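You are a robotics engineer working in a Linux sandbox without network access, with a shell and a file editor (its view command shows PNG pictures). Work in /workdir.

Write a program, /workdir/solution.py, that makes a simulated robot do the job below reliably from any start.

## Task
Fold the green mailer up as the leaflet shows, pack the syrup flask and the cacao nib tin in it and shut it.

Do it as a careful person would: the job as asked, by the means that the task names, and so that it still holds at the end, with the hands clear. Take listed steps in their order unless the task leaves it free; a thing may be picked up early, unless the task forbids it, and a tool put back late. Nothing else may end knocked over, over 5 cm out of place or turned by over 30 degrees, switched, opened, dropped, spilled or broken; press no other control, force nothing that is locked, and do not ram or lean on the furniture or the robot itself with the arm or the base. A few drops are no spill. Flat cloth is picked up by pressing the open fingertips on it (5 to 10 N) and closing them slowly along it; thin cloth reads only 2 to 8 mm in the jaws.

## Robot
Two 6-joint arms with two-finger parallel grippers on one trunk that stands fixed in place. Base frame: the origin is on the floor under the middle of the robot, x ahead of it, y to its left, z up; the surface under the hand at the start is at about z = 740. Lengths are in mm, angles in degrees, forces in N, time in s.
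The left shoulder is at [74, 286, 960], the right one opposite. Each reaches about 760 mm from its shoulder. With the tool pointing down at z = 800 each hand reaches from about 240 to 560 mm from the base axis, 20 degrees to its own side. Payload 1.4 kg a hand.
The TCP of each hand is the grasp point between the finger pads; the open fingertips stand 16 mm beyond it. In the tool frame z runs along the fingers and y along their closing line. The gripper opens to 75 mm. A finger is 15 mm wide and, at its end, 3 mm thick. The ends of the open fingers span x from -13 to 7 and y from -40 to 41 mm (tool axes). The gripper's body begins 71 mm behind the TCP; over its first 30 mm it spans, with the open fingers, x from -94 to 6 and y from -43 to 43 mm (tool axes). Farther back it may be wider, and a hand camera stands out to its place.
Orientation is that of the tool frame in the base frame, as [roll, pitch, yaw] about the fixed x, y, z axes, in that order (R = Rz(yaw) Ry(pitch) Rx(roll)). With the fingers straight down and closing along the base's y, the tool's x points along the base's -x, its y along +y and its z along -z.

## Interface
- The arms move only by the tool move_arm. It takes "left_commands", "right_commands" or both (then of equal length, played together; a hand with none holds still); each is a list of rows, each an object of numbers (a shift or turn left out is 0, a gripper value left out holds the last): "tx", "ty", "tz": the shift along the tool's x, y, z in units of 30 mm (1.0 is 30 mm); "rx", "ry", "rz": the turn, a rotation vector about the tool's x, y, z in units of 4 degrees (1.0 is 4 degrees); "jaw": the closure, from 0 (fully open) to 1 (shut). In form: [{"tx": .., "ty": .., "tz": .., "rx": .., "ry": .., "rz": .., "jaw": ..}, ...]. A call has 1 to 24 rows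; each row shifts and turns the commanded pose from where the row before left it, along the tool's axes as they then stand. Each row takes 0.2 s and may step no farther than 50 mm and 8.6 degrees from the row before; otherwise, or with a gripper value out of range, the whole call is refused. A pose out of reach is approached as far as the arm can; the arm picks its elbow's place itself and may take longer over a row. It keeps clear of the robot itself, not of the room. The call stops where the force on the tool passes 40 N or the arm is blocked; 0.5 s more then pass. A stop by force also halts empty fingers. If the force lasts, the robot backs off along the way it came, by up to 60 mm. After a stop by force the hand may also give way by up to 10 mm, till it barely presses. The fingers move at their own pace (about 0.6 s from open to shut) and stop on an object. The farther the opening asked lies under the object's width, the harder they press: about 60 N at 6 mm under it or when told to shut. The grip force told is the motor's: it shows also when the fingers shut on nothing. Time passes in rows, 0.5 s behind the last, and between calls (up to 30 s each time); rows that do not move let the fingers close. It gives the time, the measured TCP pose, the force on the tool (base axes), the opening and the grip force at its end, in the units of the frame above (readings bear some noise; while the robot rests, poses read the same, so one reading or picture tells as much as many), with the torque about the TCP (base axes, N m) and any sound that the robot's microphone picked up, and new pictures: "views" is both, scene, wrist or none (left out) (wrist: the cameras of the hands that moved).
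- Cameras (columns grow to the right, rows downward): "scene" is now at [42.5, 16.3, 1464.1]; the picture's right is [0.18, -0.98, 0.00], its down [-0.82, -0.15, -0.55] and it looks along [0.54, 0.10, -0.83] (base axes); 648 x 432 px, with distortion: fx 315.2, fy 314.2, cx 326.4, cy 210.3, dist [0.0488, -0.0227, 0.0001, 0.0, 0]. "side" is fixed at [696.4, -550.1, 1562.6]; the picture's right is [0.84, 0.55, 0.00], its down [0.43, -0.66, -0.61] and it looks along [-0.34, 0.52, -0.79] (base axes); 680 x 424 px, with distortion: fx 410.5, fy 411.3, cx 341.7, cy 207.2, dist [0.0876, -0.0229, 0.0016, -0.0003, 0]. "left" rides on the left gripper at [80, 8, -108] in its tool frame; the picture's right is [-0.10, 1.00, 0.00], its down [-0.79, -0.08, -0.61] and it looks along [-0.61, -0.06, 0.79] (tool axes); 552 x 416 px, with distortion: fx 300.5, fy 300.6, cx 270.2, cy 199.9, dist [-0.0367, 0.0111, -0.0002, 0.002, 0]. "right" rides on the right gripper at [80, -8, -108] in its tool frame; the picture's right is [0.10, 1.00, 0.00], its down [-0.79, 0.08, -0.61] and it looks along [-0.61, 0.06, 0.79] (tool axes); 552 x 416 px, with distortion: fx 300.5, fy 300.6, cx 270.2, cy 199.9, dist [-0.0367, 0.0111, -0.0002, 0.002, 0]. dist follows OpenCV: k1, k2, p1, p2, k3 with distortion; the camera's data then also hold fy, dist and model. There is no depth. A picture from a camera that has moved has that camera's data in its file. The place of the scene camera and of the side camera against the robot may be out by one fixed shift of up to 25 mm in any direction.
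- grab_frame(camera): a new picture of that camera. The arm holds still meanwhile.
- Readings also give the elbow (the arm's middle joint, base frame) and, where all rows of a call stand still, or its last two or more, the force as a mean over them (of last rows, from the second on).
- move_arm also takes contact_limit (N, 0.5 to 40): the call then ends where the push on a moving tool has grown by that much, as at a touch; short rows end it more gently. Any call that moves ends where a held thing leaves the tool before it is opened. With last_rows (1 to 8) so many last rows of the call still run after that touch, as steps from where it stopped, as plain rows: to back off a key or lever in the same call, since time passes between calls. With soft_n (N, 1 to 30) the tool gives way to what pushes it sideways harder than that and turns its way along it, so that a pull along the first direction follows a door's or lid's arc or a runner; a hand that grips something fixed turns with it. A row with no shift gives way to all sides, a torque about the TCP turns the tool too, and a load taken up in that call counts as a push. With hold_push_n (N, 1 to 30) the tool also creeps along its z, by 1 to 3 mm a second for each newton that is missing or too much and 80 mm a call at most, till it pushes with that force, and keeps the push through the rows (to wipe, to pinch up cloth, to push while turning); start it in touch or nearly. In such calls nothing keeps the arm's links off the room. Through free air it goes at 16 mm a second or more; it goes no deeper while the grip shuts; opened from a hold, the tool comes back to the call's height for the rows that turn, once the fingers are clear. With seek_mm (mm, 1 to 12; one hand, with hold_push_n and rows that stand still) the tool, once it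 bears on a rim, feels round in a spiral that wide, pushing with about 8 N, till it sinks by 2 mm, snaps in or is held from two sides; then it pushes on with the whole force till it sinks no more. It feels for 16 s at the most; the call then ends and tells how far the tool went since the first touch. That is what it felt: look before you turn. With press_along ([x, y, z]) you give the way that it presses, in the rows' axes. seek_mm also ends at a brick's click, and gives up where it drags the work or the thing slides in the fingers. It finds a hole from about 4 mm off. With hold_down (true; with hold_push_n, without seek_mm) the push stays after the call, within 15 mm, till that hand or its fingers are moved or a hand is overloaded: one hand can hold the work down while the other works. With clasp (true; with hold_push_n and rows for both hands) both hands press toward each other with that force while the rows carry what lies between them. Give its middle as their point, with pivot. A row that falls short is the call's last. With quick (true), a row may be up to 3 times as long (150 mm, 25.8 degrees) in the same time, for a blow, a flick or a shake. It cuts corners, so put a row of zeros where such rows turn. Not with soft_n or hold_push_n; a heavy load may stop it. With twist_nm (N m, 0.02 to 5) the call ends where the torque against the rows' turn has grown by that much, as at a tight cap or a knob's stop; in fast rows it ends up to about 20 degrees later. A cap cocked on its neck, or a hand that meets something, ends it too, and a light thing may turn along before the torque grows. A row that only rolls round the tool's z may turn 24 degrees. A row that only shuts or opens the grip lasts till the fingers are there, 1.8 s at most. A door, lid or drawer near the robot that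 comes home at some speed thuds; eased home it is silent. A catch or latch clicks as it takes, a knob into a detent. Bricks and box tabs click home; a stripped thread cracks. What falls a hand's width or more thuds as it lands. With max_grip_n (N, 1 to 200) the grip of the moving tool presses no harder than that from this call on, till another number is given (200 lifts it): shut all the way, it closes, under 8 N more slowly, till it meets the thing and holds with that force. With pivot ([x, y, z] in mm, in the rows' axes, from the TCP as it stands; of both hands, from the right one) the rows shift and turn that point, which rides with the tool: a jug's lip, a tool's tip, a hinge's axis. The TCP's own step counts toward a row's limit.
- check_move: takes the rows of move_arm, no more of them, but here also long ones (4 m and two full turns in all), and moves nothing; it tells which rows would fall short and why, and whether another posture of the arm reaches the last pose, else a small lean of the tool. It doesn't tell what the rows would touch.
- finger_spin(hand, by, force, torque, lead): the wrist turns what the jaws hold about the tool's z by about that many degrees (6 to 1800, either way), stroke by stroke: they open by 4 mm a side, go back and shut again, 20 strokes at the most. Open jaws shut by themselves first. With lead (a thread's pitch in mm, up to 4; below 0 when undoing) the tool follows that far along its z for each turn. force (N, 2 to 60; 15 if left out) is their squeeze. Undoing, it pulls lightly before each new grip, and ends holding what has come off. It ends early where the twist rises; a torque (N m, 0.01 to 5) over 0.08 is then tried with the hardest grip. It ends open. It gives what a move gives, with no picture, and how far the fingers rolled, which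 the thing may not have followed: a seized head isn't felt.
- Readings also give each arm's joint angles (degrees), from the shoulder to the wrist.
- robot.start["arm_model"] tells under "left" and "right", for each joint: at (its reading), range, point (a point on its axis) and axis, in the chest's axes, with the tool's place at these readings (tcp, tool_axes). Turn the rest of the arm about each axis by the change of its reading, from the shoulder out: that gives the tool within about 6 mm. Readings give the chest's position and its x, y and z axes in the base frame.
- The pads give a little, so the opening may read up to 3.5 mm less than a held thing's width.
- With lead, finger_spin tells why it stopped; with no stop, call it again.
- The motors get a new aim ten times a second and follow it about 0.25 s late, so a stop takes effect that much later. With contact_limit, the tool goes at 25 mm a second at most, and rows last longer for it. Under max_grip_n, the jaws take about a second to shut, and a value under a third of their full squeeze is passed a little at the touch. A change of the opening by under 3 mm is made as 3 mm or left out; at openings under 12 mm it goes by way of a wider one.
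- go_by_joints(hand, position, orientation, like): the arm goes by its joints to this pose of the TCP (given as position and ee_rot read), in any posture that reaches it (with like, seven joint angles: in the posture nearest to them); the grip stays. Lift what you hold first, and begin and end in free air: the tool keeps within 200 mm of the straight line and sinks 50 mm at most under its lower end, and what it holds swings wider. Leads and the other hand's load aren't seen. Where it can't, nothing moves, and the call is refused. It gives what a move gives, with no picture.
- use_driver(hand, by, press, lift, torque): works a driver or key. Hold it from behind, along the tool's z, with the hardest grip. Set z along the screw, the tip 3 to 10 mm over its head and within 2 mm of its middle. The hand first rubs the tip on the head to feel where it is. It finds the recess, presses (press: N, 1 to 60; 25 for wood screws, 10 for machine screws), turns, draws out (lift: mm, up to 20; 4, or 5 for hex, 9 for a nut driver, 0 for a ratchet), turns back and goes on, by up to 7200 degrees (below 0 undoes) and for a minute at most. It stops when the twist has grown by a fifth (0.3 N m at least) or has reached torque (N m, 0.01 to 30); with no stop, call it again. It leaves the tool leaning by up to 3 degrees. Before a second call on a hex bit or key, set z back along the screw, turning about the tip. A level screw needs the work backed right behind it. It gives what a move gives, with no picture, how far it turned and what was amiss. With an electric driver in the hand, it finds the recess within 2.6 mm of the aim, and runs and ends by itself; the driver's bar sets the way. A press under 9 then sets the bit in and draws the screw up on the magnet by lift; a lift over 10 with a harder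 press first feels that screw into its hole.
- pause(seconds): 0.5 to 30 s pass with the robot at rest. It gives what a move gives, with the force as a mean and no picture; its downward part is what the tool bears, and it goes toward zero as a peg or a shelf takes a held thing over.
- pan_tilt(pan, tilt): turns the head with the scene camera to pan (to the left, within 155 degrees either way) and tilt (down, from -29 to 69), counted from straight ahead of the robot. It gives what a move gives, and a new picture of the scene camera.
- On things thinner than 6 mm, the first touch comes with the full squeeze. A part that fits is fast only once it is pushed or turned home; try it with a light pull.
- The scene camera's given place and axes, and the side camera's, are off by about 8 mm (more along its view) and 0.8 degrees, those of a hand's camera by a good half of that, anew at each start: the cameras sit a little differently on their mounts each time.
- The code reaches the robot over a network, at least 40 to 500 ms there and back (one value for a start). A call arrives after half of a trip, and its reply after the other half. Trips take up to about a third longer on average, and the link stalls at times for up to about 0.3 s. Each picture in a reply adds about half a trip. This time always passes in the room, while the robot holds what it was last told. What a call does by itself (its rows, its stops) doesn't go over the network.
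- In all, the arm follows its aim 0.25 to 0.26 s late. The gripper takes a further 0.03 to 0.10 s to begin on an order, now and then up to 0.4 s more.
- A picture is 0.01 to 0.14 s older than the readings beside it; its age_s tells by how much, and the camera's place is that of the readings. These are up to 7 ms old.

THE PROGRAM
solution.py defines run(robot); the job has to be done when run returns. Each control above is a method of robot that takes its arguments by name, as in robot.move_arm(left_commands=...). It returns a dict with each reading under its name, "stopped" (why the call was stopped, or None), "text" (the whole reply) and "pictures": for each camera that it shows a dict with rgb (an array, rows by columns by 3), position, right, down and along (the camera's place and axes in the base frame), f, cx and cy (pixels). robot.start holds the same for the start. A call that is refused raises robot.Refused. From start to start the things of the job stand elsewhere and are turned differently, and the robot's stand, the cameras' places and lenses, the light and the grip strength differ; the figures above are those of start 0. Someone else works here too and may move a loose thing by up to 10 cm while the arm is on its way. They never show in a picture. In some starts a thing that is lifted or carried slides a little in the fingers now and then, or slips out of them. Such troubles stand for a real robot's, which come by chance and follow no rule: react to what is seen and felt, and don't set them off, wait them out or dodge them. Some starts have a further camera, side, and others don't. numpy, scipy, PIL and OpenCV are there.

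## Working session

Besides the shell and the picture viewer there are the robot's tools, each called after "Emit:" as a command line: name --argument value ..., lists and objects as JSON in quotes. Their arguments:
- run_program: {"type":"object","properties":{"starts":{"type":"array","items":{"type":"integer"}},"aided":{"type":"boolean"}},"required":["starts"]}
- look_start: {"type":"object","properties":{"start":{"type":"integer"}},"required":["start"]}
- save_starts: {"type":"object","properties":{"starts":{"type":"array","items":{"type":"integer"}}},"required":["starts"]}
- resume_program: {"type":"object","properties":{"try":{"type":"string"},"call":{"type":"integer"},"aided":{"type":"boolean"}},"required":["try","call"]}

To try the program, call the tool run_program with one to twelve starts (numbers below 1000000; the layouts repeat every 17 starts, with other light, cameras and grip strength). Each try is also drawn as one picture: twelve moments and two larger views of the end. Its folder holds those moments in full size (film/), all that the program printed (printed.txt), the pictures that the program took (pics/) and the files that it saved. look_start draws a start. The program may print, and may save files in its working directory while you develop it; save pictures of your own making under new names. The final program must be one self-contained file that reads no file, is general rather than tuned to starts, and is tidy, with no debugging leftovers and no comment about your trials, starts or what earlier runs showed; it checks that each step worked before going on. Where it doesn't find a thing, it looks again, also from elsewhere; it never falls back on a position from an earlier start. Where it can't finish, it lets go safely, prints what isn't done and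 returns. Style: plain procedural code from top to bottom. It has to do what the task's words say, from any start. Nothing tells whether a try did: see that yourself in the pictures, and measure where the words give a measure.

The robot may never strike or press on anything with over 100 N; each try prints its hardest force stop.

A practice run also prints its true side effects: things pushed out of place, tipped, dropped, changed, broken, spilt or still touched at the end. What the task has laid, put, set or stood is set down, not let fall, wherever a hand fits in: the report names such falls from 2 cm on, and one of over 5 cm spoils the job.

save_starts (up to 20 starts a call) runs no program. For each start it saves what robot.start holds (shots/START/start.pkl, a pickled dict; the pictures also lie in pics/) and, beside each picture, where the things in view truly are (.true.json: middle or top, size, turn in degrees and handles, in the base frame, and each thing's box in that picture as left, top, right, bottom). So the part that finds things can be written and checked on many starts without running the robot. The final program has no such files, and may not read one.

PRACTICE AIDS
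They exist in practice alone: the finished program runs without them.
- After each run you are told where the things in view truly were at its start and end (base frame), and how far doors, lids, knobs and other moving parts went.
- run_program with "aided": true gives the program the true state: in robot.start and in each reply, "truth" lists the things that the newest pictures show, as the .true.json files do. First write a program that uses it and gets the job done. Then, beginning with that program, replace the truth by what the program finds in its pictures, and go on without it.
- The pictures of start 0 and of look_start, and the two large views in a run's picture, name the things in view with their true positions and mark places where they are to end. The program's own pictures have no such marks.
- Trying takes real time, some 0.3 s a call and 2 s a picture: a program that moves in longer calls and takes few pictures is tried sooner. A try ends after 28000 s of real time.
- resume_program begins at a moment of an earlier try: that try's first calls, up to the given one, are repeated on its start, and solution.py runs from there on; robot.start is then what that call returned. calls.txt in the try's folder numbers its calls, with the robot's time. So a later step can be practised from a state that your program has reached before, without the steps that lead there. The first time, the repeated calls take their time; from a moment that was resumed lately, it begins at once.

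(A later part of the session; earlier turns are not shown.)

```bash
cd /workdir && diff bak/061/job.py job.py; diff bak/061/arms.py arms.py; diff bak/061/eyes.py eyes.py; diff bak/061/mailer.py mailer.py; diff bak/061/cams.py cams.py
```

```text
22c22
<     for h in hands:
---
>     for h in away:
184a185
> ENDS = {'back': 1, 'front': -1}
216,218c217,218
<     """Get a fingertip under the flat side wall: lift its edge by friction, which leaves it ajar, then slide in."""
<     s = -side(hand)
< 
---
>     """Get a fingertip under the flat side wall: lift its edge by friction, which leaves it ajar, then slide in.
>     Where the finger meets the edge instead, it begins anew from there and lifts it higher."""
221c221
<         return at((s * x, -5, z), R, (-s * inward, 0, up), finger(R, (s, 0, -.5), 40, 5))
---
>         return at((s * (x + shift), -5, z), R, (-s * inward, 0, up), finger(R, (s, 0, -.5), 40, 5))
222a223
>     s, shift = -side(hand), 0
224,225c225,226
<     for _ in range(4):
<         go(hand, edge(12, 243, -2, 0, -2.5), step=5)
---
>     for lift in (LIFT, 24, 28, 28):
>         go(hand, edge(12, 243, -2, 0, -2.5), step=4)
228,232c229,235
<            edge(12, 235, z + 16, 3, 1), step=4)
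<         go(hand, edge(12, 235, z + 16), edge(12, 250, z + 18), edge(30, 246, z + 10), edge(30, 244, z + 1, 0, -2.5),
<            step=12)
<         go(hand, edge(30, 236, z + 1, 3.5, -2.5), edge(55, 235, z + 2, 3.5, -2), edge(55, 221, z + 2, 2.5, -1), step=5)
<         if abs(local(here(hand))[0][0]) < 228:
---
>            edge(12, 235, z + lift, 3, 1), step=4)
>         go(hand, edge(12, 235, z + lift), edge(12, 250, z + lift + 2), edge(30, 246, z + 10), step=12)
>         z -= max(0, -lag(hand, S['aim'][hand])[2] - 3)
>         go(hand, edge(30, 245, z + 4), edge(30, 244, z + 1, 0, -2.5), edge(30, 236, z + 1, 3.5, -2.5),
>            edge(55, 235, z + 2, 3.5, -2), edge(55, 221, z + 2, 2.5, -1), step=5)
>         reached = abs(local(here(hand))[0][0])
>         if reached < 228 + shift:
233a237
>         shift = np.clip(reached - 235, -12, 4)
298c302,304
<     go('left', hang(80, 3, 300, z=20), hang(90, 9, 380), hang(136, 12, 570), step=15)
---
>     go('left', hang(80, 3, 300, z=20), step=15)
>     go('left', hang(90, 9, 380), step=6)
>     go('left', hang(136, 12, 570), step=15)
320,321c326,327
<        bend((crease(12) + low) / 2 + [6, 0, 12], FOLD_YAW, 12, 76, 2, 260), bend(low, FOLD_YAW, 0, 85, 6, 360),
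<        step=20)
---
>        bend((crease(12) + low) / 2 + [6, 0, 12], FOLD_YAW, 12, 76, 2, 260), step=20)
>     go('left', bend(low, FOLD_YAW, 0, 85, 6, 360), step=5)
329a336,340
> def end_walls_raised():
>     folds = survey(scan=ENDS)
>     return min(folds[end] for end in ENDS) > 35
> 
> 
330a342,343
>     if S['folds'] and end_walls_raised():
>         return True
333a347,348
>     set_place((390, 20, -65))
>     S['folds'] = {'front': 45, 'back': 50}
339,340c354
<     folds = survey('front', 'back')
<     return folds['front'] > 52 and folds['back'] > 42
---
>     return end_walls_raised()
345d358
< ENDS = {'back': 1, 'front': -1}
707c720,721
<     """Whether an item's colour shows inside the mailer."""
---
>     """Whether an item's colour shows inside the mailer. A label covers most of the flask, and its shaded side has
>     the colour of the tin."""
712c726,727
<     return seen is not None and len(seen) > .1 * cv2.contourArea(block(view, ITEMS[name], S['place']))
---
>     share = .1 if name == 'syrup flask' else .4
>     return seen is not None and len(seen) > share * cv2.contourArea(block(view, ITEMS[name], S['place']))
761c776
<         if lag(hand, inside(0))[2] < -20 or opening(hand) < 40:
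---
>         if lag(hand, inside(0))[2] < -20 or opening(hand) < 46:
763,764c778,779
<     except Setback:
<         if opening(hand) > 40:
---
>     except Setback as setback:
>         if opening(hand) > 46 and 'left the tool' not in str(setback):
938c953
<     down = local(here('right'))[0][2] < 79
---
>     down = local(here('right'))[0][2] < 82
967a983
>             S['stops'] = 0
196c196
<     S['command'][hand], S['adrift'][hand] = reading(hand), True
---
>     S['command'][hand] = reading(hand)
201,210c201,208
<     """Rows only add to the last command; where that is in doubt, give it anew as a whole pose, in free air."""
<     (p, R), (q, Q) = S['command'][hand], reading(hand)
<     if S['adrift'][hand] or norm(p - q) > 7 or norm(rlog(R.T @ Q)) > 2:
<         try:
<             S['reply'] = S['robot'].go_by_joints(
<                 hand=hand, position=(p - 16 * R[:, 2]).tolist(), like=list(S['reply'][hand + '_joint angles']),
<                 orientation=Rotation.from_matrix(R).as_euler('xyz', degrees=True).tolist())
<             S['adrift'][hand] = False
<         except S['robot'].Refused:
<             rest_at_reading(hand)
---
>     """Rows only add to the last command, and their errors add up: give it anew as a whole pose, in free air."""
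>     p, R = S['command'][hand]
>     try:
>         S['reply'] = S['robot'].go_by_joints(
>             hand=hand, position=(p - 16 * R[:, 2]).tolist(), like=list(S['reply'][hand + '_joint angles']),
>             orientation=Rotation.from_matrix(R).as_euler('xyz', degrees=True).tolist())
>     except S['robot'].Refused:
>         rest_at_reading(hand)
214c212
<     S.update(robot=robot, reply=robot.start, command={}, adrift={}, moved=(), clicks=0)
---
>     S.update(robot=robot, reply=robot.start, command={}, moved=(), clicks=0, stops=0)
244,246c242
<         for h in HANDS:
<             rest_at_reading(h)
<         raise Setback(reply['stopped'])
---
>         return play_on(spots, jaws, options)
252c248
<             S['command'][h], S['adrift'][h] = blend(way[k], way[k - 1], share), True
---
>             S['command'][h] = blend(way[k], way[k - 1], share)
254a251,268
> 
> 
> def play_on(spots, jaws, options):
>     """After a stop: where it was a mere bump, which leaves the hands on their way, they go on from there gently."""
>     aims, why = dict(S['aim']), S['reply']['stopped']
>     for h in HANDS:
>         rest_at_reading(h)
>     bump = re.search(r'row (\d+).*force on the tool', why)
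>     S['stops'] += 1
>     if not bump or S['stops'] > 2:
>         raise Setback(why)
>     k = min(int(bump[1]), *map(len, spots.values())) - 1
>     for h, path in spots.items():
>         if min(norm(g.p - g.R @ g.point - tip(h)[0]) for g in [aims[h], *path][max(0, k - 1):k + 2]) > 17:
>             raise Setback(why)
>         aims[h] = path[k]
>     move({h: [between(S['aim'][h], aims[h], f) for f in np.linspace(.125, 1, 8)] for h in HANDS})
>     play(*({h: rows[k:] for h, rows in table.items()} for table in (spots, jaws)), options)
```

```bash
cd /workdir && cat arms.py
```

```text
"""Folds the green mailer up, packs the syrup flask and the cacao nib tin in it and shuts it.

The mailer's axes have their origin under the middle of its base, x toward its right wall, y toward its lid and z up.
A crease has the angle 0 in the flat blank and 90 in the finished box. Units are mm, degrees and N.
"""
import re
from collections import namedtuple

import cv2
import numpy as np
from scipy.optimize import least_squares, minimize
from scipy.spatial.transform import Rotation

HANDS = ('left', 'right')
TABLE = 740.0
CARD = 2.8
# what is known so far of the robot, the mailer and the job
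S = {}


class Setback(Exception):
    """A step did not go as meant."""


# ---------------------------------------------------------------- geometry

def vec(*a):
    return np.array(a, float)


def norm(v):
    return float(np.linalg.norm(v))


def unit(v):
    return np.asarray(v, float) / norm(v)


def rv(v):
    return cv2.Rodrigues(np.radians(np.asarray(v, float)))[0]


def rlog(R):
    return Rotation.from_matrix(R).as_rotvec(degrees=True)


def rot(axis, angle):
    a = np.radians(np.asarray(angle, float))
    i, j = (axis + 1) % 3, (axis + 2) % 3
    R = np.zeros(a.shape + (3, 3))
    R[..., axis, axis] = 1
    R[..., i, i] = R[..., j, j] = np.cos(a)
    R[..., j, i] = np.sin(a)
    R[..., i, j] = -np.sin(a)
    return R


def frame(z, x):
    z = unit(z)
    x = unit(np.asarray(x, float) - z * (z @ x))
    return np.column_stack([x, np.cross(z, x), z])


def compose(a, b):
    return a[0] + a[1] @ b[0], a[1] @ b[1]


def invert(a):
    return -a[1].T @ a[0], a[1].T


def blend(a, b, f):
    return a[0] + (b[0] - a[0]) * f, a[1] @ rv(rlog(a[1].T @ b[1]) * f)


# ---------------------------------------------------------------- arms

DOWN = frame([0, 0, -1], vec(-1, 0, 0))
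TIP = vec(44, 0, 182.3)
LIMITS = np.array([[-148, 173], [-88, 118], [2, 175], [-88, 88], [2, 178], [-118, 118]], float)
STIFFNESS = vec(80, 80, 80, 10, 10, 10)
# place and turn of a working point of the hand, the force and moment (N, N mm) that it exerts there,
# and that point from the fingertips
Spot = namedtuple('Spot', 'p R push point')
# joint offsets, sag per N m, shift of the arm's foot, shift and turn of its camera
ARM_MEAN = vec(0, 0, 0, 0, 0, 0, 0, .05, .3, .7, .5, 0, 0, 0, 0, 0, 0, 0, 0, 0, 0)
ARM_SPREAD = vec(1, 1, 2, 3, 3, 3, .01, .15, .3, .8, .8, .01, 7, 4, 3, 5, 5, 5, .4, .4, .4)


def side(hand):
    return 1 if hand == 'left' else -1


def other(hand):
    return 'right' if hand == 'left' else 'left'


def spot(pose, push=(0, 0, 0), point=(0, 0, 0), twist=(0, 0, 0)):
    return Spot(vec(*pose[0]), pose[1], vec(*push, *twist), vec(*point))


def chain(hand, q):
    """Fingertip poses, joint places and joint axes for rows of joint angles."""
    s = side(hand)
    q = np.atleast_2d(q)
    links = [[60, 300 * s, 960], [20, 0, 0], [0, 0, 264], [-60, 0, 245], [0, 0, -74], [0, 0, 0]]
    signs = vec(-s, 1, 1, 1, s, s)
    angles = (q - [0, 0, 0, 180, 90, 0]) * signs
    p, R, places, axes = np.zeros((len(q), 3)), np.tile(np.eye(3), (len(q), 1, 1)), [], []
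    for k, axis in enumerate((2, 1, 1, 1, 0, 2)):
        p = p + R @ vec(*links[k])
        R = R @ rot(axis, angles[:, k])
        places.append(p)
        axes.append(R[:, :, axis] * signs[k])
    R = R @ DOWN
    return p + R @ TIP, R, np.stack(places, 1), np.stack(axes, 1)


def ik(hand, pose):
    """Joint angles for a fingertip pose, and their margin to the limits."""
    s = side(hand)
    w = pose[0] - pose[1] @ TIP - [60, s * 300, 960]
    heading = np.degrees(np.arctan2(w[1], w[0]))
    M = rot(2, -heading) @ pose[1] @ DOWN.T
    pitch = np.arctan2(M[0, 2], M[2, 2])
    swing = np.degrees(np.arcsin(np.clip(-M[1, 2], -1, 1)))
    roll = np.degrees(np.arctan2(M[1, 0], M[1, 1]))
    r, z = np.hypot(w[0], w[1]) - 20 + 74 * np.sin(pitch), w[2] + 74 * np.cos(pitch)
    fore, d = np.hypot(60, 245), np.hypot(r, z)
    bend = np.arccos(np.clip((d * d - 264 ** 2 - fore ** 2) / (528 * fore), -1, 1))
    upper = np.degrees(np.arctan2(r, z) - np.arctan2(fore * np.sin(bend), 264 + fore * np.cos(bend)))
    elbow = np.degrees(bend + np.arctan2(60, 245))
    q = vec(-s * heading, upper, elbow, np.degrees(pitch) + 180 - upper - elbow, 90 + s * swing, s * roll)
    return q, min((q - LIMITS[:, 0]).min(), (LIMITS[:, 1] - q).min(), (264 + fore - d) / 2)


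def true_poses(hand, q, x):
    """Where the fingertips really are at the joint readings q, given the arm's errors x."""
    _, R, O, A = chain(hand, q)
    load = np.zeros((len(O), 6))
    masses = [(1.2, (O[:, 1] + O[:, 2]) / 2, 2), (1.0, (O[:, 2] + O[:, 3]) / 2, 3),
              (.45, .3 * O[:, 3] + .7 * O[:, 4], 4), (1.1, O[:, 4] + R @ vec(5, 0, 55), 6)]
    for mass, place, k in masses:
        load[:, :k] += (np.cross(place[:, None] - O, [0, 0, -.00981 * mass]) * A).sum(-1)[:, :k]
    p, R, _, _ = chain(hand, q + x[:6] + x[6:12] * load)
    return p + x[12:15], R


def corrected(hand, pose, bend=0):
    """The true pose at a pose as read; bend is a further turn of the joints."""
    q = ik(hand, pose)[0]
    p0, R0, _, _ = chain(hand, q)
    p, R = true_poses(hand, q + bend, S['arm'][hand])
    return pose[0] + p[0] - p0[0], R[0] @ R0[0].T @ pose[1]


def commanded(hand, goal):
    """What to command so that the soft arm gets to a spot and pushes there as the spot says."""
    pose = goal.p - goal.R @ goal.point, goal.R
    guess = pose[0], rv(rlog(pose[1]))
    for _ in range(4):
        p, R = corrected(hand, guess)
        guess = guess[0] + pose[0] - p, guess[1] @ rv(rlog(R.T @ pose[1]))
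    q = ik(hand, guess)[0]
    p0, R0, O, A = chain(hand, q)
    torque = ((np.cross(goal.p - O[0], goal.push[:3]) + goal.push[3:]) * A[0]).sum(1) / 1000
    p, R, _, _ = chain(hand, q + torque * (np.degrees(1 / STIFFNESS) + S['arm'][hand][6:12]))
    return guess[0] + p[0] - p0[0], R[0] @ R0[0].T @ guess[1]


def reading(hand, reply=None):
    reply = reply or S['reply']
    R = Rotation.from_euler('xyz', reply[hand + '_ee_rot'], degrees=True).as_matrix()
    return vec(*reply[hand + '_position']) + 16 * R[:, 2], R


def tip(hand):
    """The true pose of the fingertips, with what the load bends beyond the motors."""
    pose = reading(hand)
    torque = STIFFNESS * np.radians(ik(hand, pose)[0] - ik(hand, S['command'][hand])[0])
    return corrected(hand, pose, torque * S['arm'][hand][6:12])


def here(hand):
    """The spot where the hand's working point is."""
    p, R = tip(hand)
    point = S['aim'][hand].point
    return Spot(p + R @ point, R, np.zeros(6), point)


def opening(hand):
    return S['reply'][hand + '_opening']


def rest_at_reading(hand):
    S['command'][hand] = reading(hand)
    S['aim'][hand] = here(hand)


def reseat(hand):
    """Rows only add to the last command, and their errors add up: give it anew as a whole pose, in free air."""
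    p, R = S['command'][hand]
    try:
        S['reply'] = S['robot'].go_by_joints(
            hand=hand, position=(p - 16 * R[:, 2]).tolist(), like=list(S['reply'][hand + '_joint angles']),
            orientation=Rotation.from_matrix(R).as_euler('xyz', degrees=True).tolist())
    except S['robot'].Refused:
        rest_at_reading(hand)


def begin(robot):
    S.update(robot=robot, reply=robot.start, command={}, moved=(), clicks=0, stops=0)
    S['arm'] = {h: ARM_MEAN.copy() for h in HANDS}
    S['aim'] = {h: Spot(None, None, None, np.zeros(3)) for h in HANDS}
    for h in HANDS:
        rest_at_reading(h)


def between(a, b, f):
    return Spot(*blend(a, b, f), a.push + (b.push - a.push) * f, a.point + (b.point - a.point) * f)


def row_between(a, b):
    (p, R), (q, Q) = a, b
    step = np.r_[R.T @ (q - 16 * Q[:, 2] - p + 16 * R[:, 2]) / 30, rlog(R.T @ Q) / 4]
    return dict(zip(('tx', 'ty', 'tz', 'rx', 'ry', 'rz'), step.tolist()))


def play(spots, jaws, options):
    """One call of the arms: a row for each spot."""
    poses = {h: [S['command'][h]] + [commanded(h, goal) for goal in path] for h, path in spots.items()}
    rows = {h + '_commands': [dict(row_between(a, b), **jaw) for a, b, jaw in zip(way, way[1:], jaws[h])]
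            for h, way in poses.items()}
    try:
        S['reply'] = reply = S['robot'].move_arm(**rows, **options)
    except S['robot'].Refused as refusal:
        raise Setback(str(refusal))
    S['moved'] = list(spots)
    S['clicks'] += str(reply.get('heard')).count('click')
    short = re.search(r'(left|right) hand out of reach.*?row (\d+).*?short by ([\d.]+) mm', reply['text'])
    if reply['stopped']:
        return play_on(spots, jaws, options)
    for h, way in poses.items():
        k = int(short[2]) if short else len(spots[h])
        S['command'][h], S['aim'][h] = way[k], spots[h][k - 1]
        if short and h == short[1]:
            share = min(1, float(short[3]) / (norm(way[k][0] - way[k - 1][0]) + .1))
            S['command'][h] = blend(way[k], way[k - 1], share)
    if short and (k < len(spots[h]) - 1 or float(short[3]) > 8):
        raise Setback('a place is out of reach')


def play_on(spots, jaws, options):
    """After a stop: where it was a mere bump, which leaves the hands on their way, they go on from there gently."""
    aims, why = dict(S['aim']), S['reply']['stopped']
    for h in HANDS:
        rest_at_reading(h)
    bump = re.search(r'row (\d+).*force on the tool', why)
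    S['stops'] += 1
    if not bump or S['stops'] > 2:
        raise Setback(why)
    k = min(int(bump[1]), *map(len, spots.values())) - 1
    for h, path in spots.items():
        if min(norm(g.p - g.R @ g.point - tip(h)[0]) for g in [aims[h], *path][max(0, k - 1):k + 2]) > 17:
            raise Setback(why)
        aims[h] = path[k]
    move({h: [between(S['aim'][h], aims[h], f) for f in np.linspace(.125, 1, 8)] for h in HANDS})
    play(*({h: rows[k:] for h, rows in table.items()} for table in (spots, jaws)), options)


def move(paths, step=35.0, gap=None, gradual=False, rest=0, **options):
    """Take one hand or both through lists of spots, in step, and set the fingers' gap on the way."""
    paths = {h: [S['aim'][h]] + (path if isinstance(path, list) else [path]) for h, path in paths.items()}
    spots = {h: [] for h in paths}
    for k in range(1, max(map(len, paths.values()))):
        legs, n = {h: (path + path[-1:] * k)[k - 1:k + 1] for h, path in paths.items()}, 1
        for h, (a, b) in legs.items():
            c, d = commanded(h, a), commanded(h, b)
            n = max(n, norm(b.p - a.p) / step, norm(d[0] - c[0]) / max(step, 15), norm(rlog(c[1].T @ d[1])) / 7)
        for h, (a, b) in legs.items():
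            spots[h] += [between(a, b, f) for f in np.linspace(0, 1, int(np.ceil(n)) + 1)[1:]]
    count, jaws = max(map(len, spots.values())), {}
    for h, path in spots.items():
        path += path[-1:] * rest
        shares = np.minimum(1, np.arange(1, len(path) + 1) / (count if gradual else 1))
        jaws[h] = [{} if gap is None else {'jaw': float(np.clip(1 - (gap * f + opening(h) * (1 - f)) / 75, 0, 1))}
                   for f in shares]
    for k in range(0, count + rest, 24):
        play(*({h: rows[k:k + 24] for h, rows in table.items()} for table in (spots, jaws)), options)


def go(hand, *path, **options):
    move({hand: list(path)}, **options)


def insist(hand, *path, **options):
    """Go along a path, and on to its end if the arm stops on the way."""
    for way in (path, path[-1:]):
        try:
            return go(hand, *way, **options)
        except Setback:
            continue


def go_both(path_of, **options):
    move({h: path_of(h) for h in HANDS}, **options)


def shifted(goal, by):
    return goal._replace(p=goal.p + by)


def slack(goal):
    return goal._replace(push=np.zeros(6))


def lag(hand, goal, mask=(1, 1, 1)):
    """What the hand lacks of a spot along those of the mailer's axes that the mask names."""
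    return S['box'][1] @ (S['box'][1].T @ (goal.p - here(hand).p) * mask)


def make_up(hands, tolerance=3, tries=3, mask=(1, 1, 1)):
    """Shift the commands by what the hands still lack of their aims; gives the shifts."""
    goals, bias = {h: S['aim'][h] for h in hands}, {h: np.zeros(3) for h in hands}
    for _ in range(tries):
        lags = {h: lag(h, goals[h], mask) for h in hands}
        if max(map(norm, lags.values())) < tolerance:
            break
        if max(map(norm, lags.values())) > 30:
            raise Setback('something is in the way')
        bias = {h: bias[h] + lags[h] for h in hands}
        move({h: shifted(goals[h], bias[h]) for h in hands})
    return bias


def near(hand, *path, tolerance=3, tries=3, mask=(1, 1, 1), **options):
    """Go along a path and make up for the lag at its end; gives the shift that this took."""
    go(hand, *path, **options)
    return make_up([hand], tolerance, tries, mask)[hand]


def track(hand, *path, **options):
    """Go leg by leg, shifting the command by the lag of the legs before."""
    bias = np.zeros(3)
    for goal in path:
        insist(hand, shifted(goal, bias), **options)
        bias = np.clip(bias + .8 * lag(hand, goal, (0, 1, 1)), -20, 20)


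def swing(hand, goal):
    """A way to a spot along which the joints turn evenly."""
    a, b = (ik(hand, (g.p - g.R @ g.point, g.R))[0] for g in (S['aim'][hand], goal))
    legs = int(abs(a - b).max() / 25) + 1
    return [spot(pose) for pose in zip(*chain(hand, np.linspace(a, b, legs + 1))[:2])][1:-1] + [goal]
```

```bash
cd /workdir && sed -n 1,500p job.py
```

```text
# ---------------------------------------------------------------- looking

# how far ahead the folding needs the table; a blank that lies farther out shows more of it to be free
ROOM = 612


def parking(hand, wide=False):
    """Where a hand hides nothing of the mailer, or with wide nothing of the table."""
    return spot((vec(230, 500 * side(hand), 950) if wide else vec(290, 340 * side(hand), 935), DOWN))


def parked(hand, wide=False):
    return norm(S['aim'][hand].p - parking(hand, wide).p) < 1


def park(*hands, wide=False):
    away = [h for h in hands if not parked(h, wide)]
    if away:
        move({h: parking(h, wide) for h in away})
    for h in away:
        reseat(h)


def scene_view():
    view = view_of(S['robot'].grab_frame(camera='scene')['pictures']['scene'], S['eye'])
    return view._replace(known=view.known * S['plain'])


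def wrist_view(hand):
    picture = S['robot'].grab_frame(camera=hand)['pictures'][hand]
    return view_of(picture, compose(tip(hand), mount(hand, S['arm'][hand])))


def set_place(place):
    S['place'], S['box'] = vec(*place), box_frame(place)


def view_from(hand, x, y):
    go(hand, spot((vec(x, y * side(hand), 950), DOWN)))
    view = wrist_view(hand)
    park(hand, wide=True)
    return view


def survey(*free, scan=()):
    """Find the mailer anew, with the angles of the named creases: from the head, else from a free hand."""
    for hand in [None, None] + list(HANDS) * all(map(parked, HANDS)):
        view = view_from(hand, 280, 110) if hand else scene_view()
        if S['packed']:
            cv2.fillConvexPoly(view.known, np.int32(block(view, vec(130, 76, 46), S['place'])), 0)
        fits = [fit_mailer(view, S['place'], S['folds'], free, scan)]
        if fits[0][2] > .05:
            guess = search_mailer(view, S['place'], S['folds'], range(-40, 41, 8))
            fits.append(fit_mailer(view, guess, S['folds'], free, scan))
        place, folds, amiss = min(fits, key=lambda fit: fit[2] + (norm(fit[0][:2] - S['place'][:2]) > 170))
        if amiss < .2 and norm(place[:2] - S['place'][:2]) < 170:
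            set_place(place)
            S['folds'] = folds
            return folds
    raise Setback('the mailer is not seen as expected')


def find_blank():
    """Turn the head till the flat blank is in view; gives the picture and the blank's rough place."""
    for pan, tilt in ((0, 62), (25, 62), (-25, 62), (0, 45)):
        picture = S['robot'].pan_tilt(pan=pan, tilt=tilt)['pictures']['scene']
        view = view_of(picture, camera_pose(picture))
        guess = search_mailer(view, vec(370, 0, -90), {}, range(-180, 180, 8))
        place, _, amiss = fit_mailer(view, search_mailer(view, guess, {}, range(-6, 7, 3)), {})
        if amiss < .15 and drawn(view, place, {}, (0, 0, *view.green.shape[::-1])).sum() > 3000:
            return picture, place
    raise Setback('the mailer is not found')


def measure_arms():
    """Learn the errors of both arms and of the cameras from views of the flat blank."""
    park(*HANDS, wide=True)
    guess = find_blank()[1]
    blank, views, tips = box_frame(guess), {h: [] for h in HANDS}, {h: [] for h in HANDS}
    set_place((np.clip(guess[0], 350, 385), guess[1] / 3, -90))
    for h in HANDS:
        s = side(h)
        for x, y, z, turn, gap in ((110, 0, 95, (-80, 42, 0), 75), (90, -10, 90, (-40, 25, 0), 0),
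                                   (40, -10, 110, (0, 10, 0), 75), (130, -10, 70, (0, 35, 12), 0),
                                   (10, -20, 80, (45, 25, 0), 0), (50, 30, 80, (90, 20, 10), 0),
                                   (0, 20, 100, (90, 15, 25), 0), (90, 0, 70, (100, 0, 0), 0)):
            go(h, at((-s * x, y, z), ori(h, *turn)), gap=gap, rest=1, views='wrist')
            tips[h] += fingertips(h, S['reply'])
            fit = fit_flat(S['reply']['pictures'][h], compose(invert(blank), compose(tip(h), mount(h, S['arm'][h]))))
            if fit:
                views[h].append(dict(fit, q=ik(h, reading(h))[0]))
        park(h, wide=True)
    last, place = find_blank()
    if min(len(v) for v in views.values()) < 5 or norm(place - guess) > 3:
        return False
    calibrate(views, tips, S['robot'].start['pictures'], guess, vec(20, 20, 2))
    set_place(S['place'])
    S['aim'] = {h: spot(corrected(h, S['command'][h])) for h in HANDS}
    fit = fit_flat(last, compose(invert(blank), camera_pose(last)), 2)
    if not fit:
        return False
    S['eye'] = compose(S['box'], fit['pose'])
    view = view_of(last, S['eye'])
    own = cv2.dilate(drawn(view, S['place'], {}, (0, 0, *view.green.shape[::-1])), np.ones((9, 9), np.uint8))
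    S['plain'] = np.float32(cv2.dilate(np.uint8((view.green > .4) & (own < .1)), np.ones((5, 5), np.uint8)) == 0)
    S['limit'] = max(ROOM, (OUTLINE @ S['box'][1][0, :2]).max() + S['place'][0] + 8)
    return True


def locate(name):
    """An item's place on the table: from the head, else from the hands."""
    park(*HANDS, wide=True)
    place = find_item(scene_view(), name)
    for h in HANDS:
        for x, y in ((280, 480), (420, 450), (400, 270), (280, 250)):
            if place is None:
                place = find_item(view_from(h, x, y), name)
    if place is None:
        raise Setback('the ' + name + ' is not found')
    return place


# ---------------------------------------------------------------- making room

def from_shoulder(hand, p):
    return vec(p[0] - 60, p[1] - 300 * side(hand))


def stretched(hand, p, push=(0, 0, 0)):
    """Fingers down on a point, leaning toward their shoulder as far as the reach needs."""
    way = from_shoulder(hand, p)
    lean = np.clip((norm(way) - 380) / 4.5, 0, 45)
    return spot((p, rot(2, np.degrees(np.arctan2(way[1], way[0])) - 90) @ ori(hand, 70, 15, lean)), push)


def drag(ways, pull):
    """Press shut fingers on a thing and slide it over the table along lists of points."""
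    move({h: swing(h, stretched(h, way[0] + [0, 0, 100])) for h, way in ways.items()}, gap=0)
    move({h: stretched(h, way[0] + [0, 0, 15]) for h, way in ways.items()})
    move({h: [stretched(h, way[0]), stretched(h, way[0], (0, 0, -7))] for h, way in ways.items()}, step=10)
    if all(abs(here(h).p[2] - way[0][2]) < 9 for h, way in ways.items()):
        move({h: [stretched(h, p, vec(0, 0, -7) + pull * (q - o) / (norm(q - o) + 1))
                  for p, o, q in zip(way, way[:1] + way, way[1:] + way[-1:])] for h, way in ways.items()}, step=18)
        make_up(ways, 7, 2, (1, 1, 0))
    move({h: [stretched(h, here(h).p + [0, 0, z]) for z in (4, 110)] for h in ways})


def hand_for(place):
    return 'left' if place[1] > S['place'][1] else 'right'


def slide_item(name, place):
    """Slide an item to its hand's side of the table, clear of the mailer and within easy reach."""
    hand = hand_for(place)
    start = vec(*place[:2], TABLE + ITEMS[name][2])
    goal = vec(np.clip(place[0], 330, 440), side(hand) * np.clip(side(hand) * place[1], 425, 500), start[2])
    while abs(local((goal, DOWN))[0][0]) < 325 and abs(goal[1]) < 560:
        goal[1] += 10 * side(hand)
    drag({hand: list(np.linspace(start, goal, 4))}, 2.5)


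def clear_item(name):
    for _ in range(4):
        place = locate(name)
        if abs(place[1]) > (390 if place[0] < 480 else 315) and norm(from_shoulder(hand_for(place), place)) < 450:
            return True
        slide_item(name, place)


def straighten(goal, leeway):
    """Slide the mailer by its side walls, which still lie flat, to a place before the robot."""
    for k in range(4):
        park(*HANDS)
        survey()
        if (abs(S['place'] - goal) < leeway).all() and (k or not S['why']):
            return True
        frames = [box_frame(p) for p in np.linspace(S['place'], goal, 4)]
        drag({h: [p + R @ vec(-side(h) * 150, 0, CARD) for p, R in frames] for h in HANDS}, 3.4)


# ---------------------------------------------------------------- front and back wall

ENDS = {'back': 1, 'front': -1}
FOLD_X, FOLD_YAW = 380, -44


def pad(hand, lean, roll=0, yaw=0):
    """A finger's flat side toward the mailer's middle, the hand leaning out to its own side."""
    s = side(hand)
    return rot(2, s * yaw) @ rot(1, -s * lean) @ rot(0, roll) @ ori(hand)


def finger(R, way, gap, x=0):
    """The tip of the finger that lies toward a direction."""
    return x, np.sign(R[:, 1] @ vec(*way)) * gap / 2, 0


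def tilted(point, y, yaw, angle):
    """The mailer's pose when it is tipped back about its line y, whose middle is at a point."""
    R = rot(2, yaw) @ rot(0, -angle)
    return vec(*point) - R @ vec(0, y, 0), R


def pinches(hand, goal, **options):
    go(hand, goal, gap=0, rest=3, max_grip_n=200, **options)
    return .8 < opening(hand) < 5


def pinch(hand, goal, **options):
    if not pinches(hand, goal, **options):
        raise Setback('the ' + hand + ' hand missed the card')


def scoop(hand):
    """Get a fingertip under the flat side wall: lift its edge by friction, which leaves it ajar, then slide in.
    Where the finger meets the edge instead, it begins anew from there and lifts it higher."""
    def edge(lean, x, z, inward=0, up=0):
        R = pad(hand, lean, 5, 10)
        return at((s * (x + shift), -5, z), R, (-s * inward, 0, up), finger(R, (s, 0, -.5), 40, 5))

    s, shift = -side(hand), 0
    go(hand, edge(12, 245, 110), edge(12, 244, 20), gap=40)
    for lift in (LIFT, 24, 28, 28):
        go(hand, edge(12, 243, -2, 0, -2.5), step=4)
        z = local(here(hand))[0][2]
        go(hand, edge(12, 236, z, 2, -2.5), edge(12, 236, z, 3.5, -2.5), edge(12, 236, z, 3),
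           edge(12, 235, z + lift, 3, 1), step=4)
        go(hand, edge(12, 235, z + lift), edge(12, 250, z + lift + 2), edge(30, 246, z + 10), step=12)
        z -= max(0, -lag(hand, S['aim'][hand])[2] - 3)
        go(hand, edge(30, 245, z + 4), edge(30, 244, z + 1, 0, -2.5), edge(30, 236, z + 1, 3.5, -2.5),
           edge(55, 235, z + 2, 3.5, -2), edge(55, 221, z + 2, 2.5, -1), step=5)
        reached = abs(local(here(hand))[0][0])
        if reached < 228 + shift:
            return go(hand, edge(55, 215, z + 2, 2.5, -1))
        shift = np.clip(reached - 235, -12, 4)
        go(hand, edge(55, 252, z + 8), edge(12, 250, 20), step=12)
    raise Setback('the ' + hand + ' finger did not get under the side wall')


def lift_blank():
    """The right hand takes the blank by a side wall and stands it up, and the left takes its front wall."""
    def weight(z, push=0):
        return at((0, 0, z), ori('left', 90, 25), (0, 0, -push))

    def lining(share):
        return panel('right lining', {'right wall': 9 - 4 * share, 'right top': 9 - 9 * share,
                                      'right lining': 9 - 9 * share})

    go('left', weight(110), weight(40), gap=66)
    go('left', weight(8), weight(5, 14), step=20)
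    scoop('right')
    aslant = rot(2, max(-30, -115 - S['place'][2])) @ ori('right', 0, 90)
    edge = compose(S['box'], compose(lining(0), (vec(206, 10, CARD / 2), aslant)))
    go('right', spot(edge, point=finger(edge[1], (0, 0, -1), 40)), step=10)
    pinch('right', spot(edge), step=7)
    grip = compose(invert(compose(S['box'], lining(0))), tip('right'))
    start, yaw = compose(S['box'], (vec(0, 297.3, 0), DOWN))[0], S['place'][2]
    poses = [tilted(start + (vec(545, 0, TABLE) - start) * f, 297.3, yaw + (-100 - yaw) * f, angle)
             for angle, f in ((8, 0), (16, 0), (24, .2), (32, .5), (40, .8), (48, 1))]
    sagged = compose(poses[-1], (vec(0, 0, -9), np.eye(3)))
    go('left', weight(8), weight(150), wall_spot(sagged, -100, 10), gap=75)
    S['box'] = poses[-1]  # dev
    go('right', *[spot(compose(compose(pose, lining(min(1, .3 * k))), grip)) for k, pose in enumerate(poses, 1)],
       step=25)
    take_front_wall(sagged, poses[-1])
    held = S['aim']['right']
    go('right', held, gap=40, rest=2)
    go('right', shifted(held, -70 * held.R[:, 2]), spot((vec(280, -380, 940), DOWN)))


def wall_spot(pose, depth, lean):
    """Where the left hand pinches the front wall, with its tips so far past the wall's crease."""
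    return spot(compose(pose, (vec(-35, depth - 56.5, CARD / 2), rot(0, 90) @ ori('left', 90, lean))))


def take_front_wall(sagged, pose):
    """Pinch as far past the wall's crease as the fingers still shut, so that they keep it straight."""
    for depth in np.arange(23, 0, -3.5):
        go('left', wall_spot(sagged, depth - 9, 10), wall_spot(sagged, depth, 10), step=20)
        if pinches('left', wall_spot(pose, depth, 10), step=3):
            return
        go('left', wall_spot(sagged, depth, 10), gap=75, rest=2)
    raise Setback('the left hand missed the front wall')


def about(held, line, push, moment):
    """The same grip, pressing a crease (a point of it and its direction) on the table and bending it."""
    return spot((line[0], held.R), (0, 0, -push), held.R.T @ (line[0] - held.p), -moment * line[1])


def fold_back_wall():
    """With the lid on the table, the base is tipped over it, well past upright as the card springs back."""
    def hang(angle, push=0, moment=0, x=FOLD_X, y=0, z=0, yaw=FOLD_YAW):
        pose = tilted((x, y, TABLE + z), 56.5, yaw, angle)
        S['box'] = pose; S['folds'] = {'back': angle - np.degrees(np.arcsin(z / 241))}  # dev
        return about(wall_spot(pose, 10, 10), (pose[0] + pose[1] @ [-35, 56.5, 0], pose[1][:, 0]), push, moment)

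    go('left', hang(55, 1, 100, 370, 8, 150, -96), hang(62, 1, 150, 375, 0, 100, -70), hang(70, 2, 200, z=55),
       step=25)
    go('left', hang(80, 3, 300, z=20), step=15)
    go('left', hang(90, 9, 380), step=6)
    go('left', hang(136, 12, 570), step=15)
    go('left', hang(90, 7, 240), hang(56, 1), step=15)
    go('left', hang(56), gap=10, rest=1)


def fold_front_wall():
    """The hand takes the front wall short of its crease, lays the base down and bends the wall over it."""
    def bend(point, yaw, tilt, angle, push, moment):
        pose = tilted(point, -56.5, yaw, tilt)
        S['box'] = pose; S['folds'] = {'back': 55, 'front': angle - tilt}  # dev
        held = wall_spot(compose(pose, panel('front', {'front': angle - tilt})), -32, 25)
        return about(held, (point + pose[1] @ [-35, 0, CARD / 2], pose[1][:, 0]), push, moment)

    def crease(tilt):
        p, R = tilted((FOLD_X, 0, TABLE), 56.5, FOLD_YAW, tilt)
        return p - 56.5 * R[:, 1]

    held = wall_spot(tilted((FOLD_X, 0, TABLE), 56.5, FOLD_YAW, 56), -32, 25)
    go('left', held, step=15)
    pinch('left', held)
    low = vec(FOLD_X - 12, 0, TABLE)
    go('left', bend(crease(35) + [6, 0, 0], FOLD_YAW, 35, 66, 1, 130),
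       bend((crease(12) + low) / 2 + [6, 0, 12], FOLD_YAW, 12, 76, 2, 260), step=20)
    go('left', bend(low, FOLD_YAW, 0, 85, 6, 360), step=5)
    go('left', bend(low, FOLD_YAW, 0, 136, 9, 570), step=15)
    go('left', bend(low, FOLD_YAW, 0, 90, 4, 240), bend(low, FOLD_YAW, 0, 80, 2, 170),
       bend(vec(326, 0, TABLE), -90, 0, 80, 2, 170), step=20)
    held = slack(S['aim']['left'])
    go('left', held, gap=75, rest=2)
    go('left', shifted(held, [0, 0, 70]))


def end_walls_raised():
    folds = survey(scan=ENDS)
    return min(folds[end] for end in ENDS) > 35


def raise_end_walls():
    if S['folds'] and end_walls_raised():
        return True
    if not straighten((min(360, S['limit'] - 303), 0, -85), (14, 25, 5)):
        return False
    lift_blank()
    set_place((390, 20, -65))
    S['folds'] = {'front': 45, 'back': 50}
    fold_back_wall()
    fold_front_wall()
    set_place((375, 5, -90))
    S['folds'] = {'front': 71, 'back': 56}
    park(*HANDS)
    return end_walls_raised()


# ---------------------------------------------------------------- ears and side walls

HOME = vec(378, 0, -90)


def fetch_mailer():
    """The left hand takes the front wall and brings the mailer back; where that wall leans too near the robot,
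    it slides the mailer by its base."""
    def on_wall(place, out=0):
        wall = compose(box_frame(place), panel('front', {'front': max(66, S['folds']['front'])}))
        return wall_spot(wall, -32 - out, 35)

    def beside(place):
        return shifted(on_wall(place, 90), box_frame(place)[1] @ [-170, 0, 35])

    places = np.linspace(S['place'], HOME, 4)
    set_place(HOME)
    if S['folds']['front'] < 80 and places[0, 0] < 350:
        drag({'left': [vec(x, y, TABLE + CARD) for x, y, _ in places]}, 2.8)
    else:
        go('left', *swing('left', beside(places[0])), on_wall(places[0], 90), gap=50)
        go('left', on_wall(places[0]), step=15)
        pinch('left', on_wall(places[0]))
        near('left', *map(on_wall, places), step=15, tolerance=5, mask=(1, 1, 0))
        go('left', S['aim']['left'], gap=40, rest=2)
        go('left', on_wall(HOME, 90), beside(HOME))
    park('left')


def strayed():
    """Whether the mailer has left the room in which the next steps are within reach, and can be fetched."""
    folds = S['folds']
    if folds.get('left wing', 0) > 80:
        return (abs(S['place'] - HOME + [2, 0, 4]) > (36, 45, 11)).any() and folds.get('lid', 0) < 15
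    return (abs(S['place'] - HOME - [5, 0, 0]) > ((28, 28, 7) if folds.get('left wall', 0) > 80 else (19, 25, 6))).any()


def survey_at_home(*free, scan=()):
    """A survey that first fetches the mailer back if it has strayed."""
    survey(*free, scan=scan)
    for _ in range(3):
        if strayed():
            fetch_mailer()
            survey(*free, scan=scan)
    return S['folds']


def holder(hand, z, push=0):
    """Two fingertips on the base, near the hand's own side."""
    x, out, back = (46, 18, 12) if hand == 'left' else (38, 12, 18)
    s, R = side(hand), ori(hand, 0, out, back)
    return at((-s * (x + z * out / 150), -3 - z * back / 110, z), R, (0, 0, -push), finger(R, (-s, 0, -.5), 30))


def hold(hand):
    go(hand, holder(hand, 150), holder(hand, 40), gap=30)
    go(hand, holder(hand, 8), holder(hand, 3, 18), step=15)
    if local(here(hand))[0][2] > 16:
        raise Setback('the ' + hand + ' hand did not get down to the base')


def unhold(hand):
    go(hand, holder(hand, 8), holder(hand, 150))


def sweep_ear(hand, end):
    """Shut fingers push an ear in from outside and nearly flat against its wall, so that it stays square."""
    s, t, name = -side(hand), ENDS[end], f'{hand} {end} ear'
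    R = rot(2, -s * 14) @ ori(hand, -66, 43) if t > 0 else rot(2, s * 6) @ ori(hand, -82, 43)
    wall, ear = S['folds'][end], S['folds'].get(name, 0)

    def on_ear(angle, push):
        folds = {name: angle, end: np.interp(angle, [0, 20, 50, 115], [wall + 5, wall / 2 + 46, wall / 2 + 50, 60])}
        if ear > 45:
            folds[end] = 60
        S['folds'].update(folds)  # dev
        return at(on(name, folds, (s * 124, t * 83, -3)), R, push * panel(name, folds)[1][:, 2])

    if ear > 45:
        go(hand, at((s * 170, t * 40, 80), R), at((s * 125, t * 45, 42), R), gap=0)
        go(hand, on_ear(80, 1), step=12)
    else:
        go(hand, at((s * 190, t * 60, 90), R), at((s * 185, t * 95, 60), R), at((s * 165, t * 103, 27), R),
           at((s * 126, t * 103, 27), R), gap=0)
        go(hand, on_ear(0, 1), on_ear(20, 2.4), on_ear(45, 2.4), on_ear(70, 2.4), on_ear(95, 2.3), step=12)
    near(hand, on_ear(115, 2.2), on_ear(140, 2), on_ear(166, 2), step=12, mask=(1, 1, 0), tolerance=5, tries=1)
    go(hand, on_ear(125, 1), on_ear(90, 0), at((s * 140, t * 40, 45), R), at((s * 200, t * 20, 80), R), step=20)
    S['folds'].update({name: 80, end: 55})


def fold_ears(hand):
    ears = [f'{hand} {end} ear' for end in ENDS]
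    survey_at_home(*ENDS, scan=ears)
    hold(other(hand))
    for _ in range(3):
        for end, ear in zip(ENDS, ears):
            if S['folds'][ear] < 70:
                sweep_ear(hand, end)
        folds = survey(*ENDS, scan=ears)
        if min(folds[ear] for ear in ears) >= 70:
            break
    unhold(other(hand))
    park(*HANDS)
    return min(folds[ear] for ear in ears) > 62


def on_door(hand, angle, r, lean, push):
    """The lower fingertip under a side wall that stands at an angle."""
    s, c, n = -side(hand), np.cos(np.radians(angle)), np.sin(np.radians(angle))
    R = rot(0, angle / 10) @ pad(hand, lean)
    S['folds'][hand + ' wall'] = angle  # dev
    return at((s * (93.2 + r * c + 1.4 * n), -5, 1.4 + r * n - 1.4 * c), R, (-s * push * n, 0, push * c),
              finger(R, (s, 0, -.5), 75, 5))


def raise_door(hand, *further):
    """Swing a side wall up while its lining is still straight."""
    if S['folds'].get(hand + ' wall', 0) < 20:
        scoop(hand)
    else:
        go(hand, at((-side(hand) * 260, -14, 110), pad(hand, 45)), wrapping(hand, 66, 245, 30, gap=20), gap=20)
    go(hand, on_door(hand, 20, 85, 60, 1), step=12, gap=75, gradual=True)
    near(hand, on_door(hand, 35, 72, 60, 2), *(on_door(hand, *k) for k in further), step=12, mask=(1, 0, 0),
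         tolerance=4, tries=1)


def crease_right_wall():
    """Bend the right wall far over, so that it stands high enough to clear the ears when the end walls rise."""
    survey_at_home(*ENDS, scan=['right wall'])
    hold('left')
    raise_door('right', (60, 64, 55, 2.5), (90, 62, 40, 2.5), (122, 62, 35, 3.8))
    go('right', *(on_door('right', *k) for k in ((90, 64, 40, 2), (60, 68, 50, 0), (45, 76, 55, 0), (45, 175, 55, 0))),
       step=20)
    S['folds'].update({'right wall': 62, 'back': 46, 'front': 55})
    unhold('left')
    park(*HANDS)
    return survey(*ENDS, 'right front ear', 'right back ear', scan=['right wall'])['right wall'] > 52


def draw_wall(end):
    """The edge of a finger presses on a left ear's top and draws it inward, which lifts its wall."""
    t, R = ENDS[end], ori('left', -90, 47)
    y = np.clip(abs(on('left ' + end + ' ear', S['folds'], (-138, t * 111, 0))[1]), 46, 64)
```

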